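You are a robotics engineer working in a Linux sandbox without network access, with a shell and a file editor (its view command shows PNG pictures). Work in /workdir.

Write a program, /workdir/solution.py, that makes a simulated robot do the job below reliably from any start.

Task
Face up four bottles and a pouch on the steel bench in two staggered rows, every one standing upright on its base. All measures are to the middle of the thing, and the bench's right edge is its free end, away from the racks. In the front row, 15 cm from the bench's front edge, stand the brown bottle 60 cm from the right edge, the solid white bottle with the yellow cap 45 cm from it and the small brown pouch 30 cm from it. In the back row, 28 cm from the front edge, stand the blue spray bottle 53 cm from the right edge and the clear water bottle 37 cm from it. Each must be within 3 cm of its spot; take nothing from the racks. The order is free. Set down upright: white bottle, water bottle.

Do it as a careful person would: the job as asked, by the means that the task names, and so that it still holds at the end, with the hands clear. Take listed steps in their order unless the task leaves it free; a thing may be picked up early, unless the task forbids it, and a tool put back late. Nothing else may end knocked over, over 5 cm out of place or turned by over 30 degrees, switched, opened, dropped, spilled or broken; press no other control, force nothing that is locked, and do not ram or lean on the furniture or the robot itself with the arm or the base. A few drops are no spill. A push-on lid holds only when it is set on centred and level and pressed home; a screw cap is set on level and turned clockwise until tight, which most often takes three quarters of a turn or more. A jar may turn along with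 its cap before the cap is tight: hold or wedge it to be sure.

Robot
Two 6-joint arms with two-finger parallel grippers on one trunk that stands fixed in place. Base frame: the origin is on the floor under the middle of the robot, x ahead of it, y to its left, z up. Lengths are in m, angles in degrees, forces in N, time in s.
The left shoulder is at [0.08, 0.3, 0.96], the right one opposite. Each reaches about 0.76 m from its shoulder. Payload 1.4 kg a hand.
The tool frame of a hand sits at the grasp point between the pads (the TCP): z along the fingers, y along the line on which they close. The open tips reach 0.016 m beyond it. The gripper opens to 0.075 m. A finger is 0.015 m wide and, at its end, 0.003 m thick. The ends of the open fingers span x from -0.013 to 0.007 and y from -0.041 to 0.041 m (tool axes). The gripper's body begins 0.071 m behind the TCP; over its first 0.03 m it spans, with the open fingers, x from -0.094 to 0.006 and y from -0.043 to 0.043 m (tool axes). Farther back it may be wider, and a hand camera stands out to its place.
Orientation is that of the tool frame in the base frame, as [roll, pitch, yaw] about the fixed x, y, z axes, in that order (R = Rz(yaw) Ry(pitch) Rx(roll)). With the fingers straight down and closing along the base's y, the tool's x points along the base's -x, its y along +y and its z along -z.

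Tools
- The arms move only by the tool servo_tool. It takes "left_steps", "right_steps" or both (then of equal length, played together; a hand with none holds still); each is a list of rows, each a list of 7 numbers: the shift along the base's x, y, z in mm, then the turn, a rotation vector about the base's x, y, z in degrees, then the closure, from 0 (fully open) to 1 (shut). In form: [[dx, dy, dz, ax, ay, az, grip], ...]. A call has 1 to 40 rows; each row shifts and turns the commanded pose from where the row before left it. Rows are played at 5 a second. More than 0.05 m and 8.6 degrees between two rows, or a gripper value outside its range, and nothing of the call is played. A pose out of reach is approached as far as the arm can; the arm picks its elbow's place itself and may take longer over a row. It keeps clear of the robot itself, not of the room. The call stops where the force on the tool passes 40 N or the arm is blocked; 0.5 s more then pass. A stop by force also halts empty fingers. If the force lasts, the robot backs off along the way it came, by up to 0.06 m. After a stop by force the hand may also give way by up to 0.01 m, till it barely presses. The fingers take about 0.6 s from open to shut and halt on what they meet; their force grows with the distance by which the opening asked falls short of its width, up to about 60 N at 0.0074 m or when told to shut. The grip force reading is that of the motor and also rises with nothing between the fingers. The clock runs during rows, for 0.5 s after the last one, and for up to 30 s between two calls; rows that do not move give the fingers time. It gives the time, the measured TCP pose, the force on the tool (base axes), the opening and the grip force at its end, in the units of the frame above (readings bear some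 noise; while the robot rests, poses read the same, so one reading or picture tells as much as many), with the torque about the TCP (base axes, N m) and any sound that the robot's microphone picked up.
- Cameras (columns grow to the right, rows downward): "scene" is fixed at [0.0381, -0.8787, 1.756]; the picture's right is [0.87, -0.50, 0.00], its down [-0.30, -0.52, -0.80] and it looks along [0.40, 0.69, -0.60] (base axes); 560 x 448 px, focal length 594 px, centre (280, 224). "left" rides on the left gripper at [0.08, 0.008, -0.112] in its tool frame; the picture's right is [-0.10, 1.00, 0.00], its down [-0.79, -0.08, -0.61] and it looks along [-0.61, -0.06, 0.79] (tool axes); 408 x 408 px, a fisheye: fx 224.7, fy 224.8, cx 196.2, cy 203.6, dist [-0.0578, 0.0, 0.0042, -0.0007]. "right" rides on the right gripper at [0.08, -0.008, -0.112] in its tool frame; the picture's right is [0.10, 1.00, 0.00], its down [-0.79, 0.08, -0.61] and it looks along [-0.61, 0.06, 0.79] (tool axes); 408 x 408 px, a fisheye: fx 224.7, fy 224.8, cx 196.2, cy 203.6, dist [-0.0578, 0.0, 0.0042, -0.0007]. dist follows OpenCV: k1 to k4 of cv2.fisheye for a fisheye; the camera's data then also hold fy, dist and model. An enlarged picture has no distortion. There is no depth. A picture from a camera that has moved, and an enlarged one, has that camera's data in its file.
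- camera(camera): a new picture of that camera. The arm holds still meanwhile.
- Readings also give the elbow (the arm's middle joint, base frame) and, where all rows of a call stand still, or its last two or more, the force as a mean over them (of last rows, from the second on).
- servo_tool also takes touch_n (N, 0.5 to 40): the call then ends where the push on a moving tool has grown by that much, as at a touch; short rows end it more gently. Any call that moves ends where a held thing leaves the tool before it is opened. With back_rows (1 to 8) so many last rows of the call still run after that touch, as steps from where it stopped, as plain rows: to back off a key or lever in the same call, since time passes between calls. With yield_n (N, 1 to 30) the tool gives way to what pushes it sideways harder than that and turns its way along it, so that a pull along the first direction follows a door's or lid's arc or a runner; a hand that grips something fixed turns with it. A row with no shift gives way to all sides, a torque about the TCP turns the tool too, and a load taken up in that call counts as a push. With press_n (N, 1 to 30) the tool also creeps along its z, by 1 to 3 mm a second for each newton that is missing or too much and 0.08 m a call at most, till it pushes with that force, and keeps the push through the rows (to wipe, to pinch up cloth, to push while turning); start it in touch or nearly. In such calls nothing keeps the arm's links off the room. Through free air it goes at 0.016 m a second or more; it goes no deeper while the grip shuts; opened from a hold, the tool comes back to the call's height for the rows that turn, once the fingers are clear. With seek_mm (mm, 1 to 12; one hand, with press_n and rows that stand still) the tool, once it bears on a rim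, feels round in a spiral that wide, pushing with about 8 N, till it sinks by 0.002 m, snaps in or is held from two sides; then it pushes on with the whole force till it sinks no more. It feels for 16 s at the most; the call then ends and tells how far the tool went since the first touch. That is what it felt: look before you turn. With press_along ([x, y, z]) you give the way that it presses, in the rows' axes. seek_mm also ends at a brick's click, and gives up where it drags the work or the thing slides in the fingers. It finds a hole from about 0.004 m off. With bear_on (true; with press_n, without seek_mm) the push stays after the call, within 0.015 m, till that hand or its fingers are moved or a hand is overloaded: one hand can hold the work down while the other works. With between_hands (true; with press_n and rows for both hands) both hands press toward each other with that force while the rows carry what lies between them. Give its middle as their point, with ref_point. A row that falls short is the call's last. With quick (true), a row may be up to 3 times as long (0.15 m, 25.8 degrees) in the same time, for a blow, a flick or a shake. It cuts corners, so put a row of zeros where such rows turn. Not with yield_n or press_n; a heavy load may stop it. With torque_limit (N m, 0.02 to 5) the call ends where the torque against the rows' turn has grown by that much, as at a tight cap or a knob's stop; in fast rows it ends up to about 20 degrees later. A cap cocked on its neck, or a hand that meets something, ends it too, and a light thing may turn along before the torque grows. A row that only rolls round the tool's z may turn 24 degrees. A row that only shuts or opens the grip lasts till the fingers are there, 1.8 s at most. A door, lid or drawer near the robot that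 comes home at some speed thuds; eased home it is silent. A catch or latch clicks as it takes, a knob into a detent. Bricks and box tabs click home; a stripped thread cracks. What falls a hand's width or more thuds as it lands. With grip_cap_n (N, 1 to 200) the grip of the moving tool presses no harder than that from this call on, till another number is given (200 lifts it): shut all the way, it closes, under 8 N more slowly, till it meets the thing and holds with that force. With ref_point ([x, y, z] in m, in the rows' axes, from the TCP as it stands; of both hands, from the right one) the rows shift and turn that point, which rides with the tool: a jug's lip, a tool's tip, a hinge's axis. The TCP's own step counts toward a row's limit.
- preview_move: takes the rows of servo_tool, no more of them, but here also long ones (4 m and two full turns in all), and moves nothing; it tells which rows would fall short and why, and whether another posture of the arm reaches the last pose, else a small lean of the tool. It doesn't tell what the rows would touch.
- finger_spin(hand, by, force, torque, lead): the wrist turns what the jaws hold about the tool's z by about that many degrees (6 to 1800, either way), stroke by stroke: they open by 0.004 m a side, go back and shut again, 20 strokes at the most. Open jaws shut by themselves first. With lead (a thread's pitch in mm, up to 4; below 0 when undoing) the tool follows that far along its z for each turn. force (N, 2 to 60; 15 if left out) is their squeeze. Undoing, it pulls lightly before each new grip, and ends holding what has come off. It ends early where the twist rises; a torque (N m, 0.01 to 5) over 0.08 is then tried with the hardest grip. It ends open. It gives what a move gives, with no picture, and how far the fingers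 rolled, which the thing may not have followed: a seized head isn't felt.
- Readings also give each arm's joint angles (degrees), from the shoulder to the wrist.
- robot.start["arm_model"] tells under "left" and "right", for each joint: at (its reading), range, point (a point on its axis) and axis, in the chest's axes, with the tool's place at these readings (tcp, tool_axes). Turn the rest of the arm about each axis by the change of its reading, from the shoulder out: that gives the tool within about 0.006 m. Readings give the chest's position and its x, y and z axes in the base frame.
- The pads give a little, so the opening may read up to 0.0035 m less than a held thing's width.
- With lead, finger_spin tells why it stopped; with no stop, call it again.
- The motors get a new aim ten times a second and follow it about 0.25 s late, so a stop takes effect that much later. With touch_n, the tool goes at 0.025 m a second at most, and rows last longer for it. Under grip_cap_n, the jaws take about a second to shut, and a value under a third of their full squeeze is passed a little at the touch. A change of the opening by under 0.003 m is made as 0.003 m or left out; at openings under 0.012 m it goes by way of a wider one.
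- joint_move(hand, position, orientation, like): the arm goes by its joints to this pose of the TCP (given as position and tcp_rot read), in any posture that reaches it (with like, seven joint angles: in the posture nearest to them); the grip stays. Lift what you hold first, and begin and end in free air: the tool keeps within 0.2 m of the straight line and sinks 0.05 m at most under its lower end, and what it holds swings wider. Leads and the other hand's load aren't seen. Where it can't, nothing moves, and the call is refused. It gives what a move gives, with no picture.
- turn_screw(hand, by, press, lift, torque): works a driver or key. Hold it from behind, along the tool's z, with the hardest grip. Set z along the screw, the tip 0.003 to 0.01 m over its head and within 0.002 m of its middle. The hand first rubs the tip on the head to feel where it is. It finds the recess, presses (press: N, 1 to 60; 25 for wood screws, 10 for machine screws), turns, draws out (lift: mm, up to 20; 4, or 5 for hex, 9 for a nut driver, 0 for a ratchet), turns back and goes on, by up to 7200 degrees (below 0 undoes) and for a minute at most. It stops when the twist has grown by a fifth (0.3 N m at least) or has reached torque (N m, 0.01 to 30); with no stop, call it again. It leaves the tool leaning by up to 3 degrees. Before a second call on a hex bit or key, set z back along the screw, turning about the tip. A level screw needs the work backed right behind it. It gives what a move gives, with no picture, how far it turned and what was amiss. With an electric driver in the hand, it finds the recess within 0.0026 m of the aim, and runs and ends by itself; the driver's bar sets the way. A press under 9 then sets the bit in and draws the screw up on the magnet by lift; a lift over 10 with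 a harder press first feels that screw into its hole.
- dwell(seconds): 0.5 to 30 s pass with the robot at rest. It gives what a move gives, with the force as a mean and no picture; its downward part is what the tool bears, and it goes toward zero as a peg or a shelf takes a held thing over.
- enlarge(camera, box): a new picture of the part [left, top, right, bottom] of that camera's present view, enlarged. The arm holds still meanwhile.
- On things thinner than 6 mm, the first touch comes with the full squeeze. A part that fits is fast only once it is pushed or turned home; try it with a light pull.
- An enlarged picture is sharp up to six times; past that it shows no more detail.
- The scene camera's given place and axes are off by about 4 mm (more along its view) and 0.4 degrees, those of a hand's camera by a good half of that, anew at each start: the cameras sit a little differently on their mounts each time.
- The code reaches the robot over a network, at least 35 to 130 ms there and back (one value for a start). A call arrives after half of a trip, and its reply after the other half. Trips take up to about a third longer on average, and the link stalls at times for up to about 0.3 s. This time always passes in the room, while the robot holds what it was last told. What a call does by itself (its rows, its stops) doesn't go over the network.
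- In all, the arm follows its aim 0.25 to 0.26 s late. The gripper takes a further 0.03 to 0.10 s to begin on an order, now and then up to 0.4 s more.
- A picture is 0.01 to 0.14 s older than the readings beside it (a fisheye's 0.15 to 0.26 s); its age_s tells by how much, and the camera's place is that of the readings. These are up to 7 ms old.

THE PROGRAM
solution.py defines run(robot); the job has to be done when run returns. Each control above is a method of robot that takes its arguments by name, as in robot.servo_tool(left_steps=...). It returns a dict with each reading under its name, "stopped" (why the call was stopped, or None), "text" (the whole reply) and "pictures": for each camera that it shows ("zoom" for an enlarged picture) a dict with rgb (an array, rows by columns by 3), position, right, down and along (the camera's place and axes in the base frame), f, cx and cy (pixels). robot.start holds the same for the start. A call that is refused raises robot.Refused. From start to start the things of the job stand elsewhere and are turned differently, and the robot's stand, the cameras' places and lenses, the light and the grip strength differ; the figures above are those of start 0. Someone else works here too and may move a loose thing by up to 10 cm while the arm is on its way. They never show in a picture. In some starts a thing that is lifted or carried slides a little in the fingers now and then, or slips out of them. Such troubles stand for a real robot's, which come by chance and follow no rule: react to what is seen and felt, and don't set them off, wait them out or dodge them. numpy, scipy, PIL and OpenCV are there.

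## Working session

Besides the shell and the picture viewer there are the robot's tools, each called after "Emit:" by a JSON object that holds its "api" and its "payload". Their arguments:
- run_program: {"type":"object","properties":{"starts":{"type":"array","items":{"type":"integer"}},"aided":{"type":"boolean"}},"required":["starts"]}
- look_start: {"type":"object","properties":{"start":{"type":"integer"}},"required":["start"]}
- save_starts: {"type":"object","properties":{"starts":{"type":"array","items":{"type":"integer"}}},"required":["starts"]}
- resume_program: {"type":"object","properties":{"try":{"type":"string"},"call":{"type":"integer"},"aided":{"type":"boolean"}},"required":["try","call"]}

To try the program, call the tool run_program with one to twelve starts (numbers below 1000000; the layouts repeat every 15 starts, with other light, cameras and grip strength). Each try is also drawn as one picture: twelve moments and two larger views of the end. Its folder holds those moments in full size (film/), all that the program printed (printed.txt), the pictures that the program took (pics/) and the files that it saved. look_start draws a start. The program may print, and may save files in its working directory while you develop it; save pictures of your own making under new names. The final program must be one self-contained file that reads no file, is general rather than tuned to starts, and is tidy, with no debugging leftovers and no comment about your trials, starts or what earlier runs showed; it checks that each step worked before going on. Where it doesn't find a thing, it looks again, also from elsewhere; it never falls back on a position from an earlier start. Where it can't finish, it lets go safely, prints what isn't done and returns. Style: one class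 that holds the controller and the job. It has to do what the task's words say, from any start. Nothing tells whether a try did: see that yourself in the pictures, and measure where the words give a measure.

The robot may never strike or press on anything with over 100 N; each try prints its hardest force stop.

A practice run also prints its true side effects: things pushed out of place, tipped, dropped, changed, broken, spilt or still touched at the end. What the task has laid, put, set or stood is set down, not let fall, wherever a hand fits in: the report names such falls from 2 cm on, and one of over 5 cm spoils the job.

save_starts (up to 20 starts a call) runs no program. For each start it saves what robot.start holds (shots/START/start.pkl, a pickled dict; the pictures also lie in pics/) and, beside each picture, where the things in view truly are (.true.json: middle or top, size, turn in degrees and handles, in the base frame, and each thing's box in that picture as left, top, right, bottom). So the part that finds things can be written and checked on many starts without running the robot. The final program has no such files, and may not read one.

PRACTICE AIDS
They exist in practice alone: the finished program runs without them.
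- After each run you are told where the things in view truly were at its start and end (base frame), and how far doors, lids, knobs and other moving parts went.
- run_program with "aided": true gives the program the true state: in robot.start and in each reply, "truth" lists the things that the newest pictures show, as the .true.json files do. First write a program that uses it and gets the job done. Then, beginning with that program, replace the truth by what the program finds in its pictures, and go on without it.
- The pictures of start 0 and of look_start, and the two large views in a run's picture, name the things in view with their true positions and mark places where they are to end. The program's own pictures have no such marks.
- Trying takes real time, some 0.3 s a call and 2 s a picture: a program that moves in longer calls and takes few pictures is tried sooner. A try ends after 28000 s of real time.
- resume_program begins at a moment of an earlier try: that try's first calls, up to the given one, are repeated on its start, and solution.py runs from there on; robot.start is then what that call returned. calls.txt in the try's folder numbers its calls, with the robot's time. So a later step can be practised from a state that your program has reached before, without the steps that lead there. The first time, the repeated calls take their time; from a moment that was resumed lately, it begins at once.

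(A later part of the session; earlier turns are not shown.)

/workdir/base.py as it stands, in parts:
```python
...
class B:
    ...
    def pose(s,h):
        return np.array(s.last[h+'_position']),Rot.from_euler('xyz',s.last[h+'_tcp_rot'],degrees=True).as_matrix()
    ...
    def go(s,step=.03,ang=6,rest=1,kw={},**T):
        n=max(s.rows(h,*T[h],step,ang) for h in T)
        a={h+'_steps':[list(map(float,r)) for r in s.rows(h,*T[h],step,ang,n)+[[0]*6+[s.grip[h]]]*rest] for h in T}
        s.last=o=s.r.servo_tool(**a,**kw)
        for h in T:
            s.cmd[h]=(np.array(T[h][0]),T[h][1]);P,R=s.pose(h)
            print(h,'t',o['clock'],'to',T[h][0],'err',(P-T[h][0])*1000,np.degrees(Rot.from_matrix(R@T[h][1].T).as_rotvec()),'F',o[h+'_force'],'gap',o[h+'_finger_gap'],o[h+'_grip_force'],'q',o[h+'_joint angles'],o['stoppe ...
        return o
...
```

Emit:
{"api": "run_program", "payload": {"starts": [6,2], "aided": true}}

```text
start 6: the program ran to its end; ended at 45 s after 16 calls; force stops 0; side effects: pine/cap is still touched; picture: runs/012_start6/film.png
truly, at the start (base frame, m): pine disinfectant bottle middle [0.668, 0.07, 0.992], turned -90.0 degrees; bench front strip top [0.44, 0.265, 0.9], turned -90.0 degrees; fabric whitener bottle middle [0.668, -0.07, 0.998], turned -90.0 degrees; glass cleaner spray bottle middle [0.617, 0.241, 1.02], turned 0.0 degrees; water bottle middle [0.634, -0.22, 1.006], turned 85.0 degrees; small wool wash pouch middle [0.489, -0.219, 1.007], turned 0.0 degrees; spray trigger middle [0.584, 0.241, 1.1], turned to -0.0 degrees (shut 0.0, open 20.0); cream cap middle [0.668, 0.07, 1.079], turned -90.0 degrees
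truly, at the end (base frame, m): pine disinfectant bottle middle [0.669, 0.069, 1.014], turned -92.0 degrees; bench front strip top [0.44, 0.265, 0.9], turned -90.0 degrees; fabric whitener bottle middle [0.668, -0.07, 0.998], turned -90.0 degrees; glass cleaner spray bottle middle [0.617, 0.241, 1.02], turned 0.0 degrees; water bottle middle [0.634, -0.22, 1.006], turned 85.0 degrees; small wool wash pouch middle [0.489, -0.219, 1.007], turned 0.0 degrees; cream cap middle [0.667, 0.066, 1.1], turned -92.0 degrees; yellow cap middle [0.668, -0.07, 1.089], turned -90.0 degrees; spray trigger middle [0.584, 0.241, 1.1], turned to -0.0 degrees (shut 0.0, open 20.0); lid middle [0.634, -0.22, 1.11], turned 85.0 degrees; kitchen scale tare button middle [0.884, -0.093, 0.919], slid to -0.0 (shut 0.0, open 0.002); printer power switch middle [0.809, -0.225, 0.975], turned to 8.0 degrees (shut 8.0, open -8.0); kitchen scale middle [0.968, -0.035, 0.909], turned -88.0 degrees; green print key middle [0.809, -0.29, 0.974], slid to -0.0 (shut 0.0, open 0.004); measuring jug middle [0.93, 0.335, 0.972], turned -90.0 degrees; ticket printer middle [0.872, -0.26, 0.937], turned -90.0 degrees
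truly, parts that move: spray trigger turns from 0 (shut) to 20 (open) degrees: -0 at the start, -0 to -0 on the way, -0 at the end; kitchen scale tare button slides from 0 (shut) to 2 (open) mm: -0 at the start, -0 to -0 on the way, -0 at the end; printer power switch turns from 8 (shut) to -8 (open) degrees: 8 at the start, 8 to 8 on the way, 8 at the end; green print key slides from 0 (shut) to 4 (open) mm: -0 at the start, -0 to -0 on the way, -0 at the end
shut    t 10.8 r 10 err [-3. -2.  6.] [-0.9 -0.5 -0.1] [ 0.8 -0.7  0.5] lag 7 1.0 | thing [ 0. -2.  1.] 1
lift    t 12.4 r 13 err [-3. -0. 11.] [-0.7 -1.1 -0.2] [-1.2 -2.4 -6.3] lag 59 9.9 | thing [ 0. -1. 28.] 2
rest25  t 18.1 r 23 err [-3. -1. 11.] [-0.7 -1.2 -0.2] [-1.3 -2.3 -6.3] lag 59 9.8 | thing [ 1. -1. 28.] 2
fast    t 20.7 r 28 err [ 2. -2. -5.] [ 0.5  0.8 -0.3] [-2.7 -1.2 -7.5] lag 63 11.4 | thing [ 5.  5. 13.] 3
slow    t 27.3 r 48 err [-3. -2.  8.] [-0.8 -0.7 -0.3] [-1.4 -2.6 -6.2] lag 63 10.1 | thing [-1. -2. 24.] 2
STOP stopped in row 25 (left hand): the arm was blocked; the commanded pose is now the measured one []
vslow   t 33.4 r 60 err [  1.   2. -18.] [ 0.3  2.3 -0.5] [-3.1 -2.6 -7.6] lag 85 13.3 | thing [1. 6. 2.] 3
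lift    t 35.9 r 67 err [ 1.  1. -3.] [-0.3 -0.  -0.1] [-2.4 -2.5 -6. ] lag 71 10.9 | thing [ 4.  4. 13.] 2
rest12  t 39.0 r 72 err [ 1.  1. -4.] [-0.3  0.1 -0.1] [-2.4 -2.5 -6.1] lag 71 11.0 | thing [ 4.  5. 13.] 2
rest12  t 42.0 r 78 err [ 1.  1. -3.] [-0.3  0.1 -0.1] [-2.4 -2.4 -6.2] lag 71 11.0 | thing [ 4.  4. 13.] 2
mid     t 44.6 r 82 err [-3. -3.  6.] [-0.8 -0.6 -0.2] [-1.4 -2.8 -6. ] lag 65 10.3 | thing [ 0. -3. 22.] 2

start 2: the program ran to its end; ended at 42 s after 15 calls; force stops 0; side effects: pine/cap is still touched; picture: runs/012_start2/film.png
truly, at the start (base frame, m): pine disinfectant bottle middle [0.705, 0.137, 0.992], turned -90.0 degrees; bench front strip top [0.49, 0.315, 0.9], turned -90.0 degrees; fabric whitener bottle middle [0.705, -0.003, 0.998], turned -90.0 degrees; glass cleaner spray bottle middle [0.663, 0.263, 1.02], turned 0.0 degrees; water bottle middle [0.68, -0.178, 1.006], turned -75.0 degrees; small wool wash pouch middle [0.506, -0.17, 1.007], turned 0.0 degrees; spray trigger middle [0.63, 0.263, 1.1], turned to -0.0 degrees (shut 0.0, open 20.0); left cupboard door middle [0.397, 0.261, 0.499], turned to 0.0 degrees (shut 0.0, open 100.0); right cupboard door middle [0.397, -0.131, 0.499], turned to 0.0 degrees (shut 0.0, open 100.0)
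truly, at the end (base frame, m): pine disinfectant bottle middle [0.701, 0.132, 1.013], turned -91.0 degrees; bench front strip top [0.49, 0.315, 0.9], turned -90.0 degrees; fabric whitener bottle middle [0.705, -0.003, 0.998], turned -90.0 degrees; glass cleaner spray bottle middle [0.663, 0.263, 1.02], turned 0.0 degrees; water bottle middle [0.68, -0.178, 1.006], turned -75.0 degrees; small wool wash pouch middle [0.506, -0.17, 1.007], turned 0.0 degrees; cream cap middle [0.702, 0.131, 1.1], turned -91.0 degrees; yellow cap middle [0.705, -0.003, 1.089], turned -90.0 degrees; spray trigger middle [0.63, 0.263, 1.1], turned to -0.0 degrees (shut 0.0, open 20.0); lid middle [0.68, -0.178, 1.11], turned -75.0 degrees; printer power switch middle [0.859, -0.175, 0.975], turned to 8.0 degrees (shut 8.0, open -8.0); kitchen scale middle [1.005, 0.032, 0.909], turned -88.0 degrees; measuring jug middle [0.98, 0.385, 0.972], turned -90.0 degrees; green print key middle [0.859, -0.24, 0.974], slid to -0.0 (shut 0.0, open 0.004); right cupboard door middle [0.397, -0.131, 0.499], turned to 0.0 degrees (shut 0.0, open 100.0); ticket printer middle [0.922, -0.21, 0.937], turned -90.0 degrees
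truly, parts that move: spray trigger turns from 0 (shut) to 20 (open) degrees: -0 at the start, -0 to -0 on the way, -0 at the end; left cupboard door turns from 0 (shut) to 100 (open) degrees: 0 at the start, 0 to 0 on the way, 0 at the end; right cupboard door turns from 0 (shut) to 100 (open) degrees: 0 at the start, 0 to 0 on the way, 0 at the end; printer power switch turns from 8 (shut) to -8 (open) degrees: 8 at the start, 8 to 8 on the way, 8 at the end; green print key slides from 0 (shut) to 4 (open) mm: -0 at the start, -0 to -0 on the way, -0 at the end
shut    t 11.9 r  9 err [-2.  2.  4.] [-0.7 -0.5  0.1] [ 0.9 -1.1  0.8] lag 5 0.8 | thing [ 0. -1.  1.] 0
lift    t 13.4 r 12 err [-4.  2.  4.] [-0.3 -0.1  0.2] [-1.1 -3.4 -6.5] lag 68 11.0 | thing [-3.  1. 22.] 1
rest25  t 19.0 r 19 err [-4.  2.  4.] [-0.2 -0.1  0.2] [-1.1 -3.3 -6.6] lag 68 11.0 | thing [-3.  1. 22.] 1
fast    t 21.6 r 31 err [ 2. -0. -6.] [ 0.1  1.  -0.2] [-2.6 -1.5 -7.4] lag 66 11.6 | thing [ 1.  0. 13.] 2
slow    t 28.2 r 47 err [-4. -2.  4.] [-0.2 -0.2  0.2] [-1.4 -2.8 -6.7] lag 68 11.0 | thing [-3. -5. 22.] 1
vslow   t 33.8 r 62 err [  1.   0. -11.] [ 0.2  1.6 -0.2] [-3.1 -1.9 -7.7] lag 81 12.7 | thing [0. 1. 6.] 2
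rest12  t 36.7 r 90 err [  0.  -0. -12.] [ 0.3  1.6 -0.1] [-3.1 -1.9 -7.7] lag 81 12.7 | thing [0. 1. 6.] 2
rest12  t 39.7 r110 err [  0.  -0. -12.] [ 0.3  1.6 -0.1] [-3.1 -1.9 -7.7] lag 81 12.7 | thing [-1.  0.  6.] 2
mid     t 42.3 r116 err [-5. -2.  3.] [-0.2 -0.2  0.1] [-1.1 -3.4 -6.5] lag 69 11.0 | thing [-4. -5. 22.] 1
```

```bash
cd /workdir && cat > ds.py <<'E'
import pickle,glob,numpy as np,cv2
KEY={'pine disinfectant bottle':'brown','fabric whitener bottle':'white','glass cleaner spray bottle':'spray','water bottle':'water','small wool wash pouch':'pouch'}
def items(pattern='runs/007_start*'):
    out=[]
    for f in sorted(glob.glob(pattern+'/log.pkl'),key=lambda f:(f.split('_')[0],int(f.split('start')[1].split('/')[0]))):
        T={};edge=None
        for tag,o in pickle.load(open(f,'rb')):
            for t in o.get('truth',[]):
                if t['name'] in KEY: T[KEY[t['name']]]=t
                if t['name']=='bench front strip': edge=np.array(t['top'][:2])-[.13,.69]
            for cam,p in o.get('pictures',{}).items():
                out.append(dict(run=f.split('/')[1],tag=tag,cam=cam,pic=p,truth=dict(T),edge=edge,pose=o.get('pose'),read=o.get('read'),seen=[KEY[t['name']] for t in o.get('truth',[]) if t['name'] in KEY]))
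    return out
def sheet(ims,cols,out,scale=1,labels=None):
    ims=[cv2.resize(i,None,fx=scale,fy=scale,interpolation=cv2.INTER_AREA if scale<1 else cv2.INTER_CUBIC) for i in ims]
    h=max(i.shape[0] for i in ims);w=max(i.shape[1] for i in ims);rows=-(-len(ims)//cols)
    W=np.zeros((h*rows,w*cols,3),np.uint8)
    for k,i in enumerate(ims):
        i=np.ascontiguousarray(i)
        if labels: cv2.putText(i,labels[k],(2,11),0,.4,(255,255,0))
        W[k//cols*h:k//cols*h+i.shape[0],k%cols*w:k%cols*w+i.shape[1]]=i
    cv2.imwrite(out,W[...,::-1])
E
python3 -c "
from ds import *
D=items()
S=[d for d in D if d['tag']=='park' and d['cam']=='scene']
sheet([d['pic']['rgb'] for d in S],4,'/tmp/a.png',.75,[d['run'] for d in S])
S=[d for d in D if d['tag']=='park' and d['cam']=='right']
sheet([d['pic']['rgb'][::-1,::-1][150:] for d in S],4,'/tmp/b.png',1,[d['run'] for d in S])
"
```

```text
(no output)
```

View /tmp/a.png

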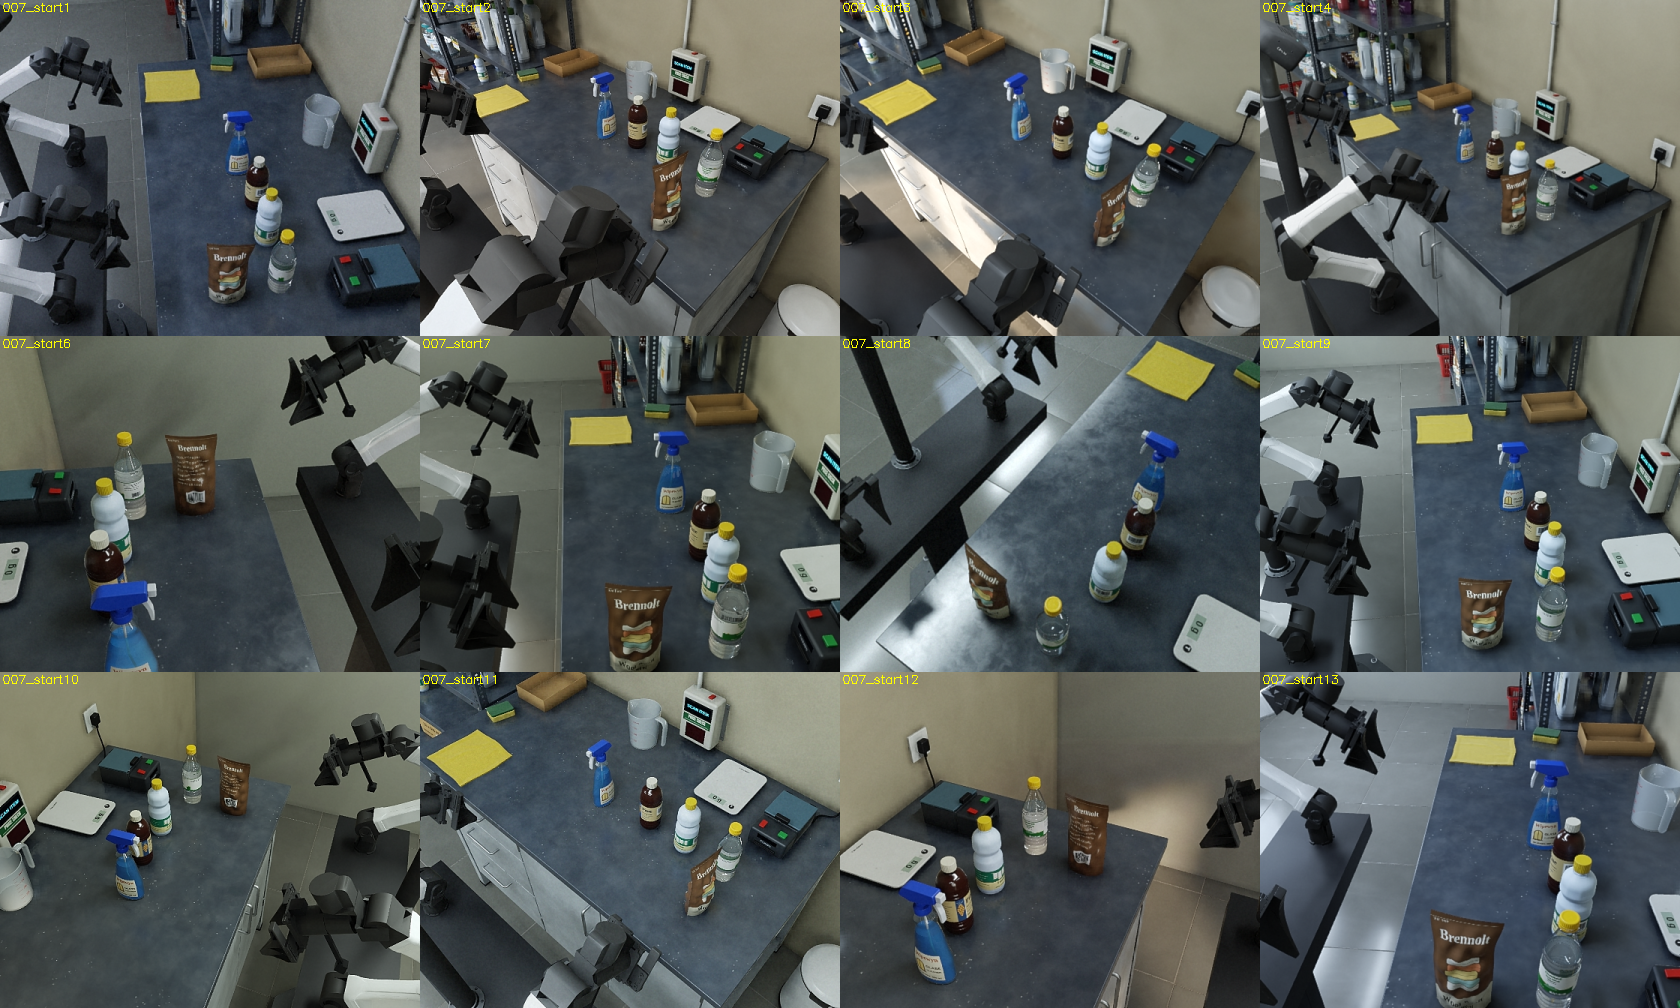

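View /tmp/b.png

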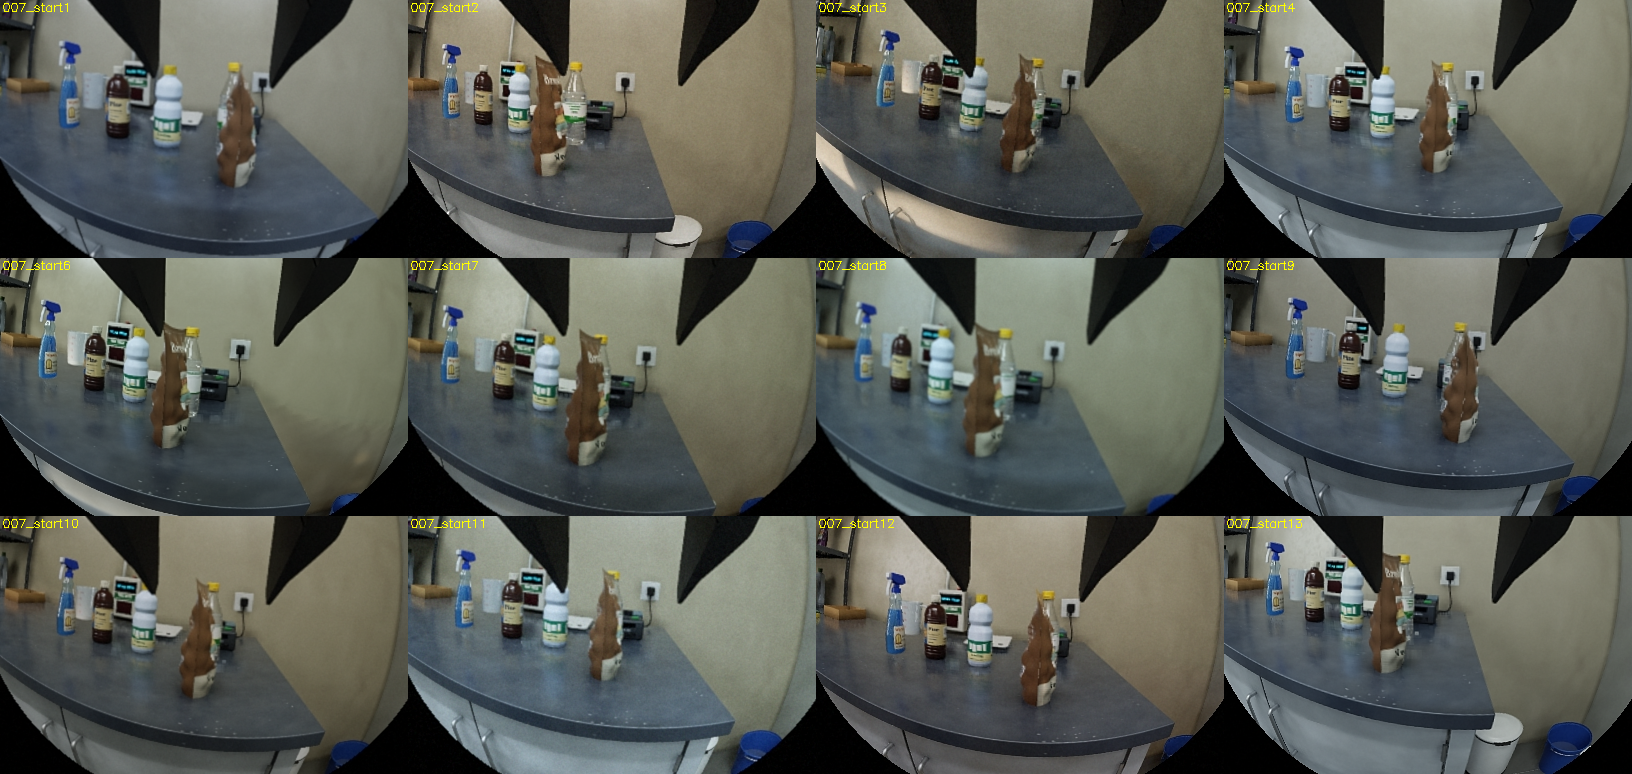

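```bash
cd /workdir && python3 -c "
from ds import *
D=items()
S=[d for tag in('spray','pouch','brown','water') for d in [d for d in D if d['tag']==tag and d['cam']!='scene'][::3]]
sheet([d['pic']['rgb'][::-1,::-1][90:] for d in S],4,'/tmp/a.png',1,[d['run']+d['tag'] for d in S])
"
```

```text
(no output)
```

View /tmp/a.png

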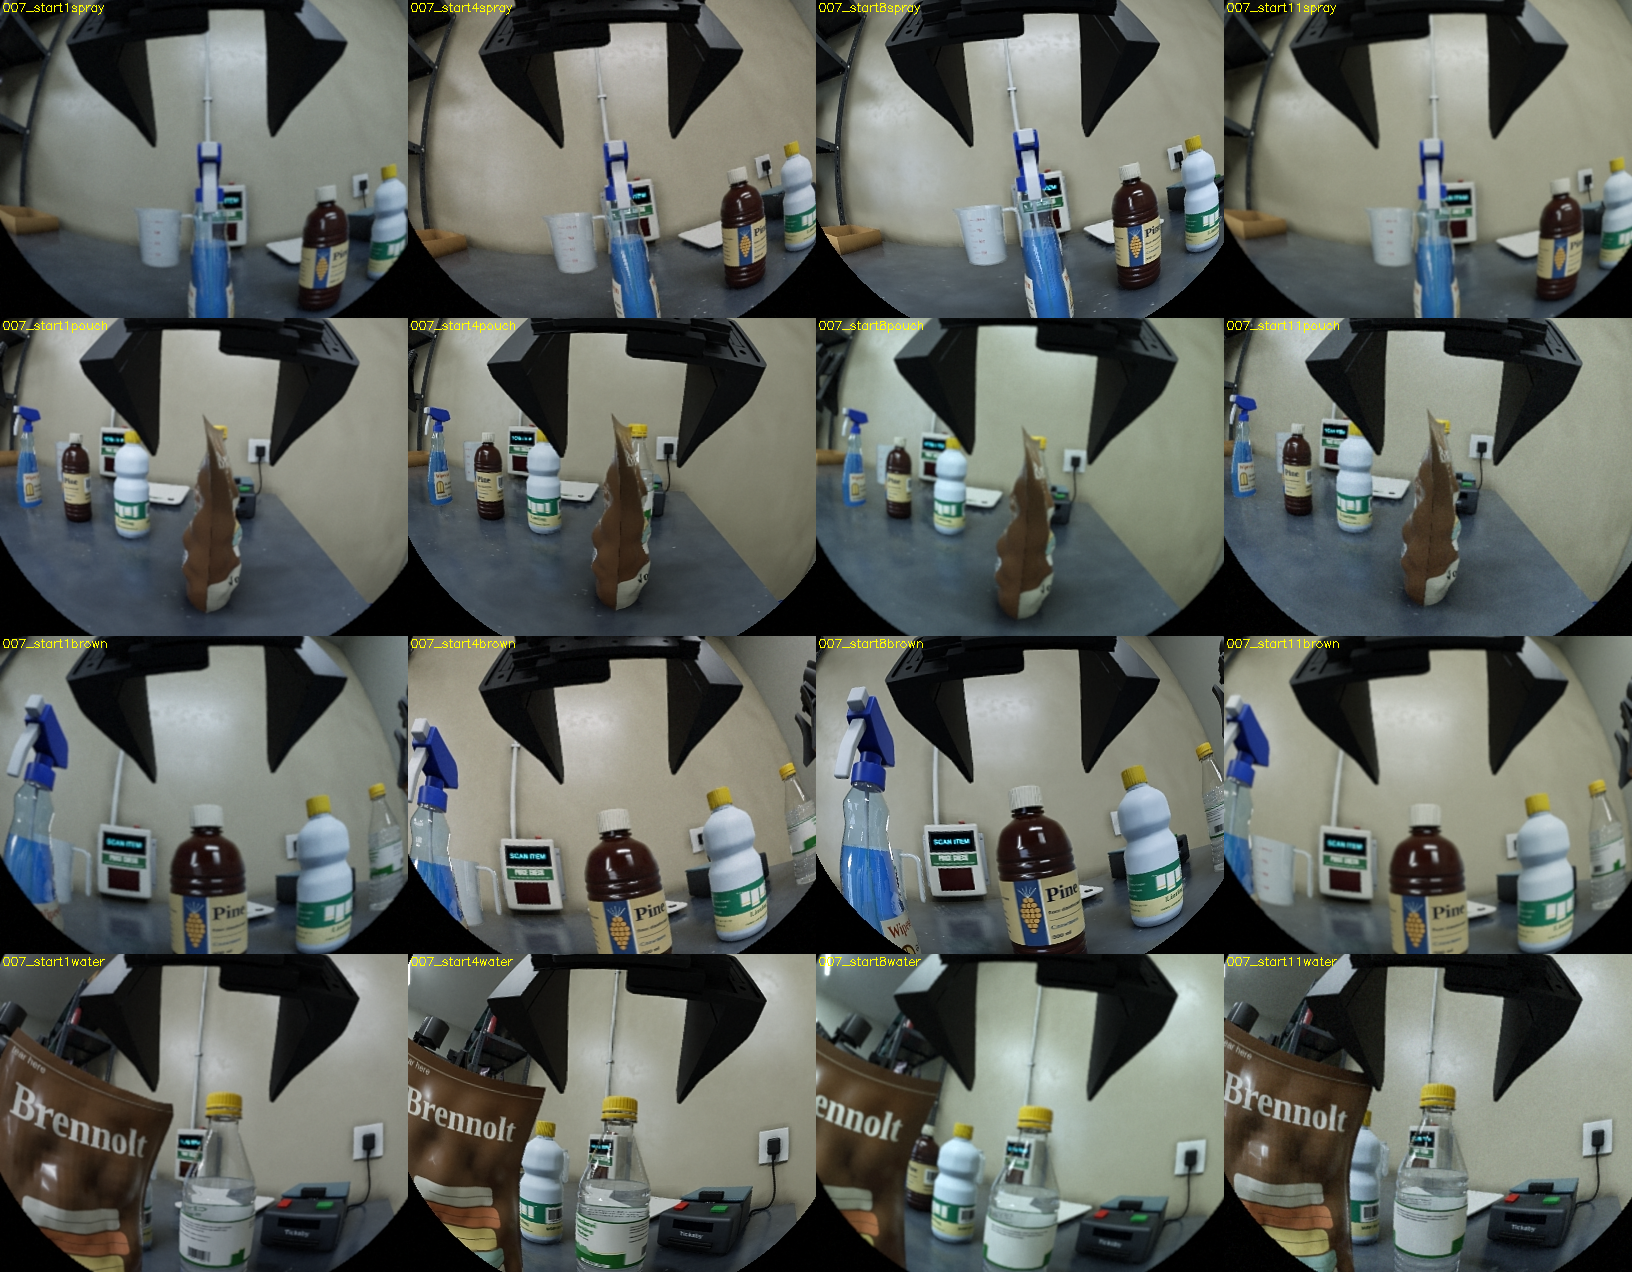

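```bash
cd /workdir && mkdir -p src && cat > src/head.py <<'E'
"""Faces up four bottles and a pouch in two staggered rows on the steel bench.

The things and the bench's corner are found by matching coloured shape models to the
pictures. Each thing is taken by its top, carried just clear of the bench and set down;
after every move the robot looks again and plans anew.

A pose is [x, y, z, yaw, pitch] of the TCP, with the pitch in degrees below the level.
A place is [x, y, yaw] of a thing that stands on the bench.
"""
import heapq
import itertools
from collections import namedtuple

import cv2
import numpy as np
from scipy.ndimage import distance_transform_edt
from scipy.spatial.transform import Rotation

# spot: from the bench's front edge and from its right edge. weight: N.
# hold: height of the grasp. gap: finger openings that go with a good hold.
# profile: rows of (height, half length, half thickness, shift along the length, colour
# from this row up to the next).
Thing = namedtuple('Thing', 'spot weight hold gap pitches profile')
THINGS = {
    'brown bottle': Thing((.15, .60), 5.3, .177, (.021, .036), (0, 8, 16, 24), (
        (0, .033, .033, 0, 'dark'), (.036, .034, .034, 0, 'label'),
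        (.103, .034, .034, 0, 'dark'), (.130, .0335, .0335, 0, 'dark'),
        (.147, .027, .027, 0, 'dark'), (.161, .013, .013, 0, 'dark'),
        (.169, .015, .015, 0, 'cap'), (.188, .015, .015, 0, None))),
    'white bottle': Thing((.15, .45), 5.6, .188, (.021, .036), (0, 8, 16, 24), (
        (0, .033, .033, 0, 'white'), (.018, .034, .034, 0, 'label'),
        (.040, .034, .034, 0, 'green'), (.074, .034, .034, 0, 'white'),
        (.100, .032, .032, 0, 'white'), (.114, .0275, .0275, 0, 'white'),
        (.128, .032, .032, 0, 'white'), (.155, .031, .031, 0, 'white'),
        (.177, .015, .015, 0, 'yellow'), (.200, .015, .015, 0, None))),
    'water bottle': Thing((.28, .37), 4.6, .207, (.021, .038), (0, 8, 16, 24), (
        (0, .032, .032, 0, 'clear'), (.058, .032, .032, 0, 'paper'),
        (.110, .032, .032, 0, 'clear'), (.135, .031, .031, 0, 'clear'),
        (.190, .0125, .0125, 0, 'clear'), (.196, .0155, .0155, 0, 'yellow'),
        (.216, .0155, .0155, 0, None))),
    'spray bottle': Thing((.28, .53), 5.0, .223, (.016, .031), (0, 8, 16, 24), (
        (0, .040, .025, .005, 'blue'), (.045, .042, .026, .005, 'blue'),
        (.090, .034, .022, .005, 'blue'), (.135, .024, .018, .005, 'clear'),
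        (.177, .016, .016, .005, 'navy'), (.193, .016, .016, .005, 'navy'),
        (.207, .041, .0125, .005, 'navy'), (.241, .036, .0125, 0, None))),
    'pouch': Thing((.15, .30), 6.2, .195, (0, .02), (24, 32, 40), (
        (0, .048, .024, 0, 'brown'), (.070, .050, .031, 0, 'brown'),
        (.140, .054, .020, 0, 'brown'), (.185, .056, .008, 0, 'brown'),
        (.215, .057, .003, 0, None))),
}
FLAT = ('spray bottle', 'pouch')    # these have to be taken along their length

BENCH_TOP = 0.9
SLAB = 0.028                        # thickness of the bench's top
UP = np.array([0., 0., 1.])
SIDES = {'left': 1, 'right': -1}
UPPER_ARM, FOREARM = 0.264, 0.2522
STIFFNESS = (10, 80, 80)            # N m per radian of the wrist, elbow and shoulder
# Balls (x, y, z, radius, in tool axes) that cover an open finger and the rest of the hand.
FINGER = np.array([[-.003, .041, .008, .009], [-.009, .046, -.016, .014],
                   [-.015, .050, -.048, .020], [-.050, .050, -.048, .020]])
HAND = np.array([[-.017, .022, -.085, .024], [-.017, -.022, -.085, .024],
                 [-.044, 0, -.120, .032], [-.044, 0, -.166, .034],
                 [.005, 0, -.125, .010], [.030, 0, -.125, .010], [.055, 0, -.125, .010],
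                 [.090, 0, -.122, .025]])
VOXEL = 0.004
LIFT = 0.028                        # carrying height
STAND_OFF = 0.075                   # from where a thing is looked at and approached
LEAST_ROOM = 0.008                  # no way with less clearance is taken
E
cat > src/plan.py <<'E'

    # ------------------------------------------------------------------ the arm's model

    @staticmethod
    def heading(yaw):
        yaw = np.radians(yaw)
        return np.stack([np.cos(yaw), np.sin(yaw), 0 * yaw], -1)

    def axes(self, poses):
        """The tool's axes, as columns."""
        ahead, pitch = self.heading(poses[..., 3]), np.radians(poses[..., 4:])
        return np.stack([-np.sin(pitch) * ahead - np.cos(pitch) * UP, np.cross(UP, ahead),
                         np.cos(pitch) * ahead - np.sin(pitch) * UP], -1)

    def posture(self, hand, poses):
        """The wrist, elbow and shoulder joints, their common axis, and the strain of the
        pose: 0 when it is easy, rising toward the joints' limits, infinite beyond them."""
        def unit(v):
            return v / np.linalg.norm(v, axis=-1, keepdims=True)

        def dot(a, b):
            return np.sum(a * b, -1, keepdims=True)

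        axes = self.axes(poses)
        knuckle = poses[..., :3] - axes @ [.044, 0, .1663]
        foot = np.array([.06, .3 * SIDES[hand], .96])
        out = unit((knuckle - foot) * [1, 1, 0])
        hinge = np.cross(UP, out)
        sideways = dot(axes[..., 2], hinge)
        link = unit(axes[..., 2] - sideways * hinge)
        wrist, shoulder = knuckle - .074 * link, foot + .02 * out
        span = np.linalg.norm(wrist - shoulder, axis=-1, keepdims=True)
        chord = (wrist - shoulder) / span
        along = (span ** 2 + UPPER_ARM ** 2 - FOREARM ** 2) / (2 * span)
        rise = np.sqrt(np.maximum(UPPER_ARM ** 2 - along ** 2, 0))
        elbow = shoulder + along * chord + rise * np.cross(chord, hinge)
        fore = wrist - elbow
        bend = np.degrees(np.arctan2(dot(np.cross(fore, link), hinge), dot(fore, link))) - 13.8
        near = np.concatenate([(span - .49) / .023, (.24 - span) / .06, (abs(bend) - 65) / 17,
                               (abs(sideways) - .6) / .3,
                               (.09 - dot(knuckle - foot, out)) / .05], -1).max(-1).clip(0)
        return (wrist, elbow, shoulder), hinge, np.where(near < 1, near ** 2, np.inf)

    def braced(self, hand, pose, load):
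        """The position and turn to ask for so that the soft arm sags to the pose under a load."""
        joints, hinge, _ = self.posture(hand, pose)
        position, turn = pose[:3], Rotation.from_matrix(self.axes(pose))
        for joint, stiffness in zip(joints, STIFFNESS):
            lever = np.cross(hinge, UP) @ (pose[:3] - joint)
            back = Rotation.from_rotvec(-hinge * load * lever / stiffness)
            position, turn = joint + back.apply(position - joint), back * turn
        return position, turn

    def balls(self, hand, poses, shut=False):
        """Centres and radii of balls that cover the hand and the forearm."""
        finger = FINGER - [0, .022 * shut, 0, 0]
        local = np.concatenate([finger, finger * [1, -1, 1, 1], HAND])
        centres = poses[..., None, :3] + local[:, :3] @ np.swapaxes(self.axes(poses), -1, -2)
        (wrist, elbow, _), _, _ = self.posture(hand, poses)
        arm = np.stack([wrist + share * (elbow - wrist) for share in (0, .2, .4, .7, 1)], -2)
        return np.concatenate([centres, arm], -2), np.append(local[:, 3], [.038] * 5)

    # ------------------------------------------------------------------ planning

    @staticmethod
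    def section(name, heights):
        """Half length, half thickness and shift of a thing at these heights."""
        table = np.array([row[:4] for row in THINGS[name].profile])
        return [np.interp(heights, table[:, 0], table[:, k]) for k in (1, 2, 3)]

    def distance_field(self, name):
        """Distances to a thing on a grid along it, across it and up from the bench."""
        x, y, z = VOXEL * np.mgrid[0:34, 0:28, 0:80]
        length, thickness, shift = self.section(name, z)
        inside = np.hypot((x - length - shift + thickness).clip(0), y) <= thickness
        return VOXEL * distance_transform_edt(~inside | (z > THINGS[name].profile[-1][0]))

    def room(self, balls, name, place):
        """The clearance between a thing and each of several sweeps of balls."""
        centres, radii = balls
        ahead = self.heading(place[2])
        frame = np.array([ahead, np.cross(UP, ahead), UP], np.float32) / VOXEL
        cells = abs((centres - np.float32([*place[:2], BENCH_TOP])) @ frame.T) + .5
        field = self.fields[name]
        cells = np.minimum(cells.astype(int), np.array(field.shape) - 1)
        gaps = field[cells[..., 0], cells[..., 1], cells[..., 2]] - radii
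        return gaps.reshape(len(gaps), -1).min(1)

    @staticmethod
    def risk(room):
        return np.where(room > LEAST_ROOM, ((.04 - room).clip(0) / .018) ** 3, np.inf)

    @staticmethod
    def curve(start, middle, end, shares):
        """Poses along the parabola through three poses."""
        t = np.asarray(shares)[:, None]
        start, middle, end = (pose[..., None, :] for pose in (start, middle, end))
        return start + t * (end - start) + 4 * t * (1 - t) * (middle - (start + end) / 2)

    def backed(self, poses, distance):
        """The poses drawn back level from what the fingers point at."""
        poses = np.array(poses)
        poses[..., :3] -= distance * self.heading(poses[..., 3])
        return poses

    def ways(self, name, place, spot):
        """The ways within reach of moving a thing to a spot, for each hand: the poses of
        pick, mid-carry and set-down, their costs, and the balls that they sweep."""
        thing = THINGS[name]
        yaws = np.arange(-60, 61, 10)
        if name in FLAT:
            yaws = (place[2] + 90) % 180 - 90 + np.array([-10, 0, 10])
        yaw, turn, pitch, bow = np.array(list(itertools.product(
            yaws, np.arange(-45, 46, 15), thing.pitches, (-.04, 0, .04)))).T
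        level = np.full(len(yaw), BENCH_TOP + thing.hold)
        pick = np.stack([place[0] + 0 * yaw, place[1] + 0 * yaw, level, yaw, pitch], -1)
        put = np.stack([spot[0] + 0 * yaw, spot[1] + 0 * yaw, level, yaw + turn, pitch], -1)
        middle = (pick + put) / 2
        stride = np.subtract(spot[:2], place[:2])
        length = np.linalg.norm(stride)
        middle[:, :2] += np.outer(bow, [-stride[1], stride[0]]) / max(length, .1)
        keys = np.stack([pick, middle, put], 1)
        carry = self.curve(pick, middle, put, np.linspace(0, 1, 5 + int(length / .03)))
        carry[..., 2] += LIFT
        ends = np.concatenate([self.backed(keys[:, ::2], STAND_OFF * share)
                               for share in (0, .5, 1)], 1)
        askew = (yaw - place[2] + 90) % 180 - 90 if name in FLAT else 0
        cost = 1 + length + 3 * abs(bow) + (turn / 55) ** 2 + (askew / 20) ** 2
        found = []
        for hand in SIDES:
            strain = self.posture(hand, np.concatenate([carry, ends], 1))[2].max(1)
            able = np.isfinite(strain)
            if able.any():
                low = carry[able] - [0, 0, LIFT / 2, 0, 0]
                sweeps = [self.balls(hand, ends[able]), self.balls(hand, low, True),
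                          self.load_balls(name, place, low)]
                sweeps = [(centres.astype(np.float32), radii) for centres, radii in sweeps]
                found.append((hand, keys[able], cost[able] + strain[able], sweeps))
        return found

    def load_balls(self, name, place, carry):
        """Balls that cover a thing that is carried along these poses."""
        heights = np.array([.06, .13, THINGS[name].hold])
        length, thickness, _ = self.section(name, heights)
        ahead = self.heading(place[2] + carry[..., 3] - carry[:, :1, 3])
        centres = [carry[..., :3] + (height - THINGS[name].hold) * UP + side * reach * ahead
                   for height, reach in zip(heights, length - thickness) for side in (-1, 1)]
        return np.stack(centres, -2), np.repeat(thickness, 2)

    def best_way(self, name, spot, places, cache, hands=SIDES):
        """The cheapest way to move a thing among the others: cost, hand, key poses."""
        move = (name, tuple(places[name]), tuple(spot))
        if move not in cache:
            cache[move] = self.ways(*move)
        best = (np.inf, None, None)
        for hand, keys, costs, sweeps in cache[move]:
            if hand not in hands:
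                continue
            for other, place in places.items():
                pair = (move, hand, other, tuple(place))
                if other != name and pair not in cache:
                    cache[pair] = self.risk(np.min([self.room(balls, other, place)
                                                    for balls in sweeps], 0))
                costs = costs + cache.get(pair, 0)
            if costs.min() < best[0]:
                best = (costs.min(), hand, keys[costs.argmin()])
        return best

    def spot(self, name):
        """Where a thing belongs, in the base frame."""
        return self.on_bench(*THINGS[name].spot)

    def on_bench(self, inward, leftward):
        ahead = self.heading(self.corner[2])
        return (self.corner[:2] + np.multiply.outer(inward, ahead[:2])
                + np.multiply.outer(leftward, np.cross(UP, ahead)[:2]))

    def bench_measures(self, points):
        """Distances from the bench's front edge and right edge."""
        ahead = self.heading(self.corner[2])
        return (points[..., :2] - self.corner[:2]) @ np.array([ahead, np.cross(UP, ahead)])[:, :2].T

    def side_spots(self, name):
        """Free spots around a thing where it can wait."""
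        taken = [place[:2] for other, place in self.places.items() if other != name]
        taken += [self.spot(other) for other in THINGS if other != name]
        angles = np.arange(0, 360, 60)
        spots = np.concatenate([self.places[name][:2] + radius * self.heading(angles)[:, :2]
                                for radius in (.11, .19)])
        inward, leftward = self.bench_measures(spots).T
        free = np.linalg.norm(spots[:, None] - np.array(taken), axis=-1).min(1)
        good = (inward > .08) & (inward < .37) & (leftward > .07) & (leftward < .9) & (free > .11)
        return spots[good][np.argsort(-free[good])[:3]]

    def plan(self, open_jobs):
        """The cheapest list of moves (thing, spot) that brings these things to their spots.
        Things may first be put aside, even those that already stand right."""
        names, cache = list(self.places), {}
        stops = {name: [self.places[name]] + [np.append(spot, self.places[name][2]) for spot in
                                              (self.spot(name), *self.side_spots(name))]
                 for name in names}

        def left(state):
            return sum(at != 1 and (at > 1 or name in open_jobs) for name, at in zip(names, state))

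        queue, done = [(0, 0, (0,) * len(names), [], True)], set()
        while queue and len(done) < 400:
            _, cost, state, moves, priced = heapq.heappop(queue)
            if not priced:
                before, name, to = moves[-1]
                places = {other: stops[other][at] for other, at in zip(names, before)}
                cost += self.best_way(name, stops[name][to][:2], places, cache)[0]
                if np.isfinite(cost):
                    heapq.heappush(queue, (cost + 1.5 * left(state), cost, state, moves, True))
            elif not left(state):
                self.debug = (cost, cache, stops, names, moves)
                return [(name, stops[name][to][:2]) for _, name, to in moves]
            elif state not in done:
                done.add(state)
                for k, name in enumerate(names):
                    targets = [1] if state[k] > 1 or (state[k] == 0 and name in open_jobs) else []
                    targets += range(2, len(stops[name])) if state[k] == 0 else []
                    for to in targets:
                        after = state[:k] + (to,) + state[k + 1:]
                        heapq.heappush(queue, (cost + 1.5 + 1.5 * left(after), cost, after,
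                                               moves + [(state, name, to)], False))
        return []

    def route(self, hand, start, end):
        """Poses that take the empty hand to a pose past all things, or None."""
        shifts = np.array(list(itertools.product((0, -.05, -.1, -.17), (-.1, -.05, 0, .05, .1),
                                                 (0, .04, .08, .13), (0,), (0,))))
        vias = np.concatenate([start + share * (end - start) + shifts
                               for share in (.05, .35, .65, .95)])
        t = np.linspace(0, 1, 13)[1:, None]
        poses = np.concatenate([start + t * (vias[:, None] - start),
                                vias[:, None] + t * (end - vias[:, None])], 1)
        cost = self.posture(hand, poses[:, 1:-1])[2].max(1)
        cost += 2 * sum(np.linalg.norm((vias - pose)[:, :3], axis=1) for pose in (start, end))
        balls = self.balls(hand, poses)
        for name, place in self.places.items():
            at_ends = self.room(self.balls(hand, np.array([[start, end]])), name, place)
            cost += self.risk(self.room(balls, name, place) + (.02 - at_ends).clip(0))
        return [vias[cost.argmin()], end] if np.isfinite(cost.min()) else None
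E
cat > tplan.py <<'E'
import sys,time,json,glob,numpy as np
src=open('src/head.py').read()+'\n\nclass J:\n'+open('src/plan.py').read()
exec(src)
from ds import items
NAME={'pine disinfectant bottle':'brown bottle','fabric whitener bottle':'white bottle','glass cleaner spray bottle':'spray bottle','water bottle':'water bottle','small wool wash pouch':'pouch'}
def layout(s):
    P={};c=None
    for f in glob.glob(f'shots/{s}/pics/*.true.json'):
        T=json.load(open(f));T=T['things'] if isinstance(T,dict) else T
        for t in T:
            if t['name'] in NAME: P[NAME[t['name']]]=np.array([*t['centre'][:2],t.get('yaw',0)])
            if t['name']=='bench front strip': c=np.array([t['top'][0]-.13,t['top'][1]-.69,0])
    return P,c
if __name__=='__main__':
    j=J();j.fields={n:j.distance_field(n) for n in THINGS}
    for s in map(int,sys.argv[1:]):
        j.places,j.corner=layout(s)
        if j.corner is None or len(j.places)<5: print(s,'incomplete');continue
        t=time.time();pl=j.plan(set(THINGS));cost,cache,stops,names,moves=j.debug
        print('start',s,'cost %.1f time %.1f'%(cost,time.time()-t),len(cache))
        for before,name,to in moves:
            places={o:stops[o][a] for o,a in zip(names,before)}
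            c,h,k=j.best_way(name,stops[name][to][:2],places,cache)
            w=[w for w in cache[(name,tuple(places[name]),tuple(stops[name][to][:2]))] if w[0]==h][0];i=int(np.argmin(abs(w[1]-k).sum((1,2))))
            rooms={o:min(j.room(b,o,p)[i] for b in w[3]) for o,p in places.items() if o!=name};o=min(rooms,key=rooms.get)
            print('   %-6s %-5s to %s cost %.1f yaw %d>%d pitch %d room %.0f (%s)'%(name[:5],h,'goal' if to==1 else np.round(j.bench_measures(stops[name][to]),2),c,k[0,3],k[2,3],k[0,4],rooms[o]*1000,o[:5]))
E
python3 tplan.py 0 1 2 3 6 9
```

```text
start 0 cost 10.1 time 2.7 263
   brown  left  to goal cost 1.2 yaw -20>-20 pitch 8 room 44 (spray)
   pouch  right to [0.1  0.09] cost 1.1 yaw 0>0 pitch 24 room 46 (water)
   spray  left  to [0.36 0.75] cost 1.6 yaw -10>5 pitch 8 room 31 (brown)
   spray  left  to goal cost 2.4 yaw 10>25 pitch 0 room 35 (brown)
   white  right to goal cost 1.2 yaw 20>20 pitch 0 room 48 (pouch)
   water  right to goal cost 1.3 yaw 0>15 pitch 8 room 36 (white)
   pouch  right to goal cost 1.2 yaw 0>0 pitch 32 room 63 (water)
start 1 cost 9.0 time 3.9 190
   white  right to goal cost 1.2 yaw 10>10 pitch 16 room 46 (pouch)
   brown  left  to goal cost 1.5 yaw -20>-20 pitch 8 room 28 (white)
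   pouch  right to [0.13 0.1 ] cost 1.1 yaw 0>0 pitch 24 room 56 (water)
   water  right to goal cost 1.2 yaw 0>15 pitch 16 room 40 (white)
   pouch  right to goal cost 1.2 yaw 0>0 pitch 24 room 54 (water)
   spray  left  to goal cost 2.8 yaw -10>-55 pitch 16 room 24 (brown)
start 2 cost 9.5 time 3.8 311
   spray  left  to [0.36 0.73] cost 1.1 yaw 0>0 pitch 0 room 61 (pouch)
   brown  left  to goal cost 1.2 yaw 10>10 pitch 8 room 46 (pouch)
   pouch  right to [0.09 0.11] cost 1.1 yaw 0>0 pitch 24 room 46 (water)
   spray  left  to goal cost 2.4 yaw 0>15 pitch 0 room 23 (brown)
   white  right to goal cost 1.2 yaw 20>20 pitch 0 room 51 (spray)
   water  right to goal cost 1.3 yaw 0>15 pitch 8 room 36 (white)
   pouch  right to goal cost 1.2 yaw 0>0 pitch 32 room 51 (water)
start 3 cost 11.3 time 3.4 249
   white  right to goal cost 1.2 yaw 10>10 pitch 8 room 46 (pouch)
   brown  left  to goal cost 1.2 yaw -30>-30 pitch 8 room 40 (spray)
   pouch  right to [0.11 0.11] cost 1.1 yaw 0>0 pitch 24 room 46 (water)
   water  right to goal cost 1.3 yaw 0>15 pitch 16 room 40 (white)
   pouch  right to goal cost 1.2 yaw 0>0 pitch 24 room 46 (water)
   spray  left  to goal cost 5.4 yaw -10>-55 pitch 8 room 14 (brown)
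start 6 cost 8.9 time 2.9 212
   white  left  to goal cost 1.3 yaw -30>-30 pitch 0 room 39 (brown)
   brown  left  to goal cost 1.2 yaw -20>-20 pitch 16 room 46 (pouch)
   pouch  right to [0.12 0.11] cost 1.1 yaw 0>0 pitch 24 room 46 (water)
   water  right to goal cost 1.2 yaw 0>15 pitch 24 room 41 (pouch)
   pouch  right to goal cost 1.2 yaw 0>0 pitch 32 room 70 (brown)
   spray  left  to goal cost 2.8 yaw -10>-55 pitch 24 room 29 (brown)
start 9 cost 11.5 time 2.8 302
   brown  right to goal cost 1.2 yaw 20>20 pitch 0 room 43 (white)
   white  right to goal cost 1.2 yaw 10>10 pitch 0 room 46 (pouch)
   pouch  right to [0.09 0.08] cost 1.1 yaw 0>0 pitch 24 room 46 (water)
   water  right to goal cost 1.3 yaw 0>15 pitch 16 room 40 (white)
   pouch  right to goal cost 1.2 yaw 0>0 pitch 24 room 50 (water)
   spray  left  to goal cost 5.4 yaw -10>-55 pitch 8 room 14 (brown)
```

```bash
cd /workdir && python3 - <<'E'
s=open('src/plan.py').read()
a=s.index("    def side_spots");b=s.index("    def plan(")
s=s[:a]+'''    def side_spots(self, name):
        """Spots near a thing, well inside the bench's edges, where it can wait."""
        inward, leftward = np.meshgrid([.12, .33], np.arange(.10, .85, .095))
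        spots = self.on_bench(inward.ravel(), leftward.ravel())
        away = np.linalg.norm(spots - self.places[name][:2], axis=1)
        return spots[(away > .05) & (away < .28)]

'''+s[b:]
s=s.replace("while queue and len(done) < 400:","while queue and len(done) < 1500:")
open('src/plan.py','w').write(s)
E
python3 tplan.py 0 1 2 3 6 9
```

```text
start 0 cost 9.1 time 6.5 873
   white  right to goal cost 1.3 yaw 20>20 pitch 0 room 34 (pouch)
   pouch  right to [0.12 0.1 ] cost 1.1 yaw 0>0 pitch 24 room 46 (water)
   water  right to goal cost 1.3 yaw 0>15 pitch 8 room 36 (white)
   pouch  right to goal cost 1.2 yaw 0>0 pitch 32 room 63 (water)
   brown  left  to [0.12 0.57] cost 1.3 yaw -20>-20 pitch 8 room 41 (white)
   spray  left  to goal cost 1.9 yaw 0>-45 pitch 16 room 34 (brown)
   brown  left  to goal cost 1.0 yaw -30>-30 pitch 16 room 46 (pouch)
start 1 cost 9.0 time 11.7 756
   white  right to goal cost 1.2 yaw 10>10 pitch 16 room 46 (pouch)
   brown  left  to goal cost 1.5 yaw -20>-20 pitch 8 room 28 (white)
   pouch  right to [0.12 0.1 ] cost 1.1 yaw 0>0 pitch 24 room 56 (water)
   water  right to goal cost 1.2 yaw 0>15 pitch 16 room 40 (white)
   pouch  right to goal cost 1.2 yaw 0>0 pitch 24 room 58 (water)
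   spray  left  to goal cost 2.8 yaw -10>-55 pitch 16 room 24 (brown)
start 2 cost 8.7 time 11.1 1065
   spray  left  to [0.12 0.48] cost 1.3 yaw 0>0 pitch 16 room 51 (brown)
   brown  left  to goal cost 1.2 yaw -20>-20 pitch 8 room 38 (spray)
   spray  left  to goal cost 1.3 yaw 0>15 pitch 16 room 46 (brown)
   white  left  to goal cost 1.3 yaw -20>-20 pitch 0 room 36 (spray)
   pouch  right to [0.12 0.1 ] cost 1.1 yaw 0>0 pitch 24 room 46 (water)
   water  right to goal cost 1.3 yaw 0>15 pitch 8 room 36 (pouch)
   pouch  right to goal cost 1.2 yaw 0>0 pitch 32 room 51 (water)
start 3 cost 9.2 time 9.1 1261
   white  right to goal cost 1.2 yaw 10>10 pitch 8 room 46 (pouch)
   pouch  right to [0.12 0.1 ] cost 1.1 yaw 0>0 pitch 24 room 46 (water)
   water  right to goal cost 1.3 yaw 0>15 pitch 16 room 40 (white)
   pouch  right to goal cost 1.2 yaw 0>0 pitch 24 room 46 (water)
   brown  left  to [0.12 0.57] cost 1.2 yaw -30>-30 pitch 8 room 39 (white)
   spray  left  to goal cost 2.2 yaw 0>-45 pitch 8 room 27 (brown)
   brown  left  to goal cost 1.0 yaw -40>-40 pitch 8 room 46 (pouch)
start 6 cost 8.9 time 5.5 746
   white  left  to goal cost 1.3 yaw -30>-30 pitch 0 room 39 (brown)
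   brown  left  to goal cost 1.2 yaw -20>-20 pitch 16 room 46 (pouch)
   pouch  right to [0.12 0.1 ] cost 1.1 yaw 0>0 pitch 24 room 46 (water)
   water  right to goal cost 1.2 yaw 0>15 pitch 16 room 40 (white)
   pouch  right to goal cost 1.2 yaw 0>0 pitch 32 room 70 (brown)
   spray  left  to goal cost 2.8 yaw -10>-55 pitch 24 room 29 (brown)
start 9 cost 8.7 time 5.5 700
   brown  right to [0.12 0.38] cost 1.3 yaw 20>20 pitch 8 room 46 (white)
   spray  left  to goal cost 1.2 yaw 0>0 pitch 0 room 61 (pouch)
   brown  left  to goal cost 1.2 yaw -50>-50 pitch 24 room 46 (pouch)
   white  right to goal cost 1.2 yaw 10>10 pitch 0 room 46 (pouch)
   pouch  right to [0.12 0.1 ] cost 1.1 yaw 0>0 pitch 24 room 46 (water)
   water  right to goal cost 1.5 yaw -20>10 pitch 16 room 34 (white)
   pouch  right to goal cost 1.2 yaw 0>0 pitch 24 room 50 (water)
```

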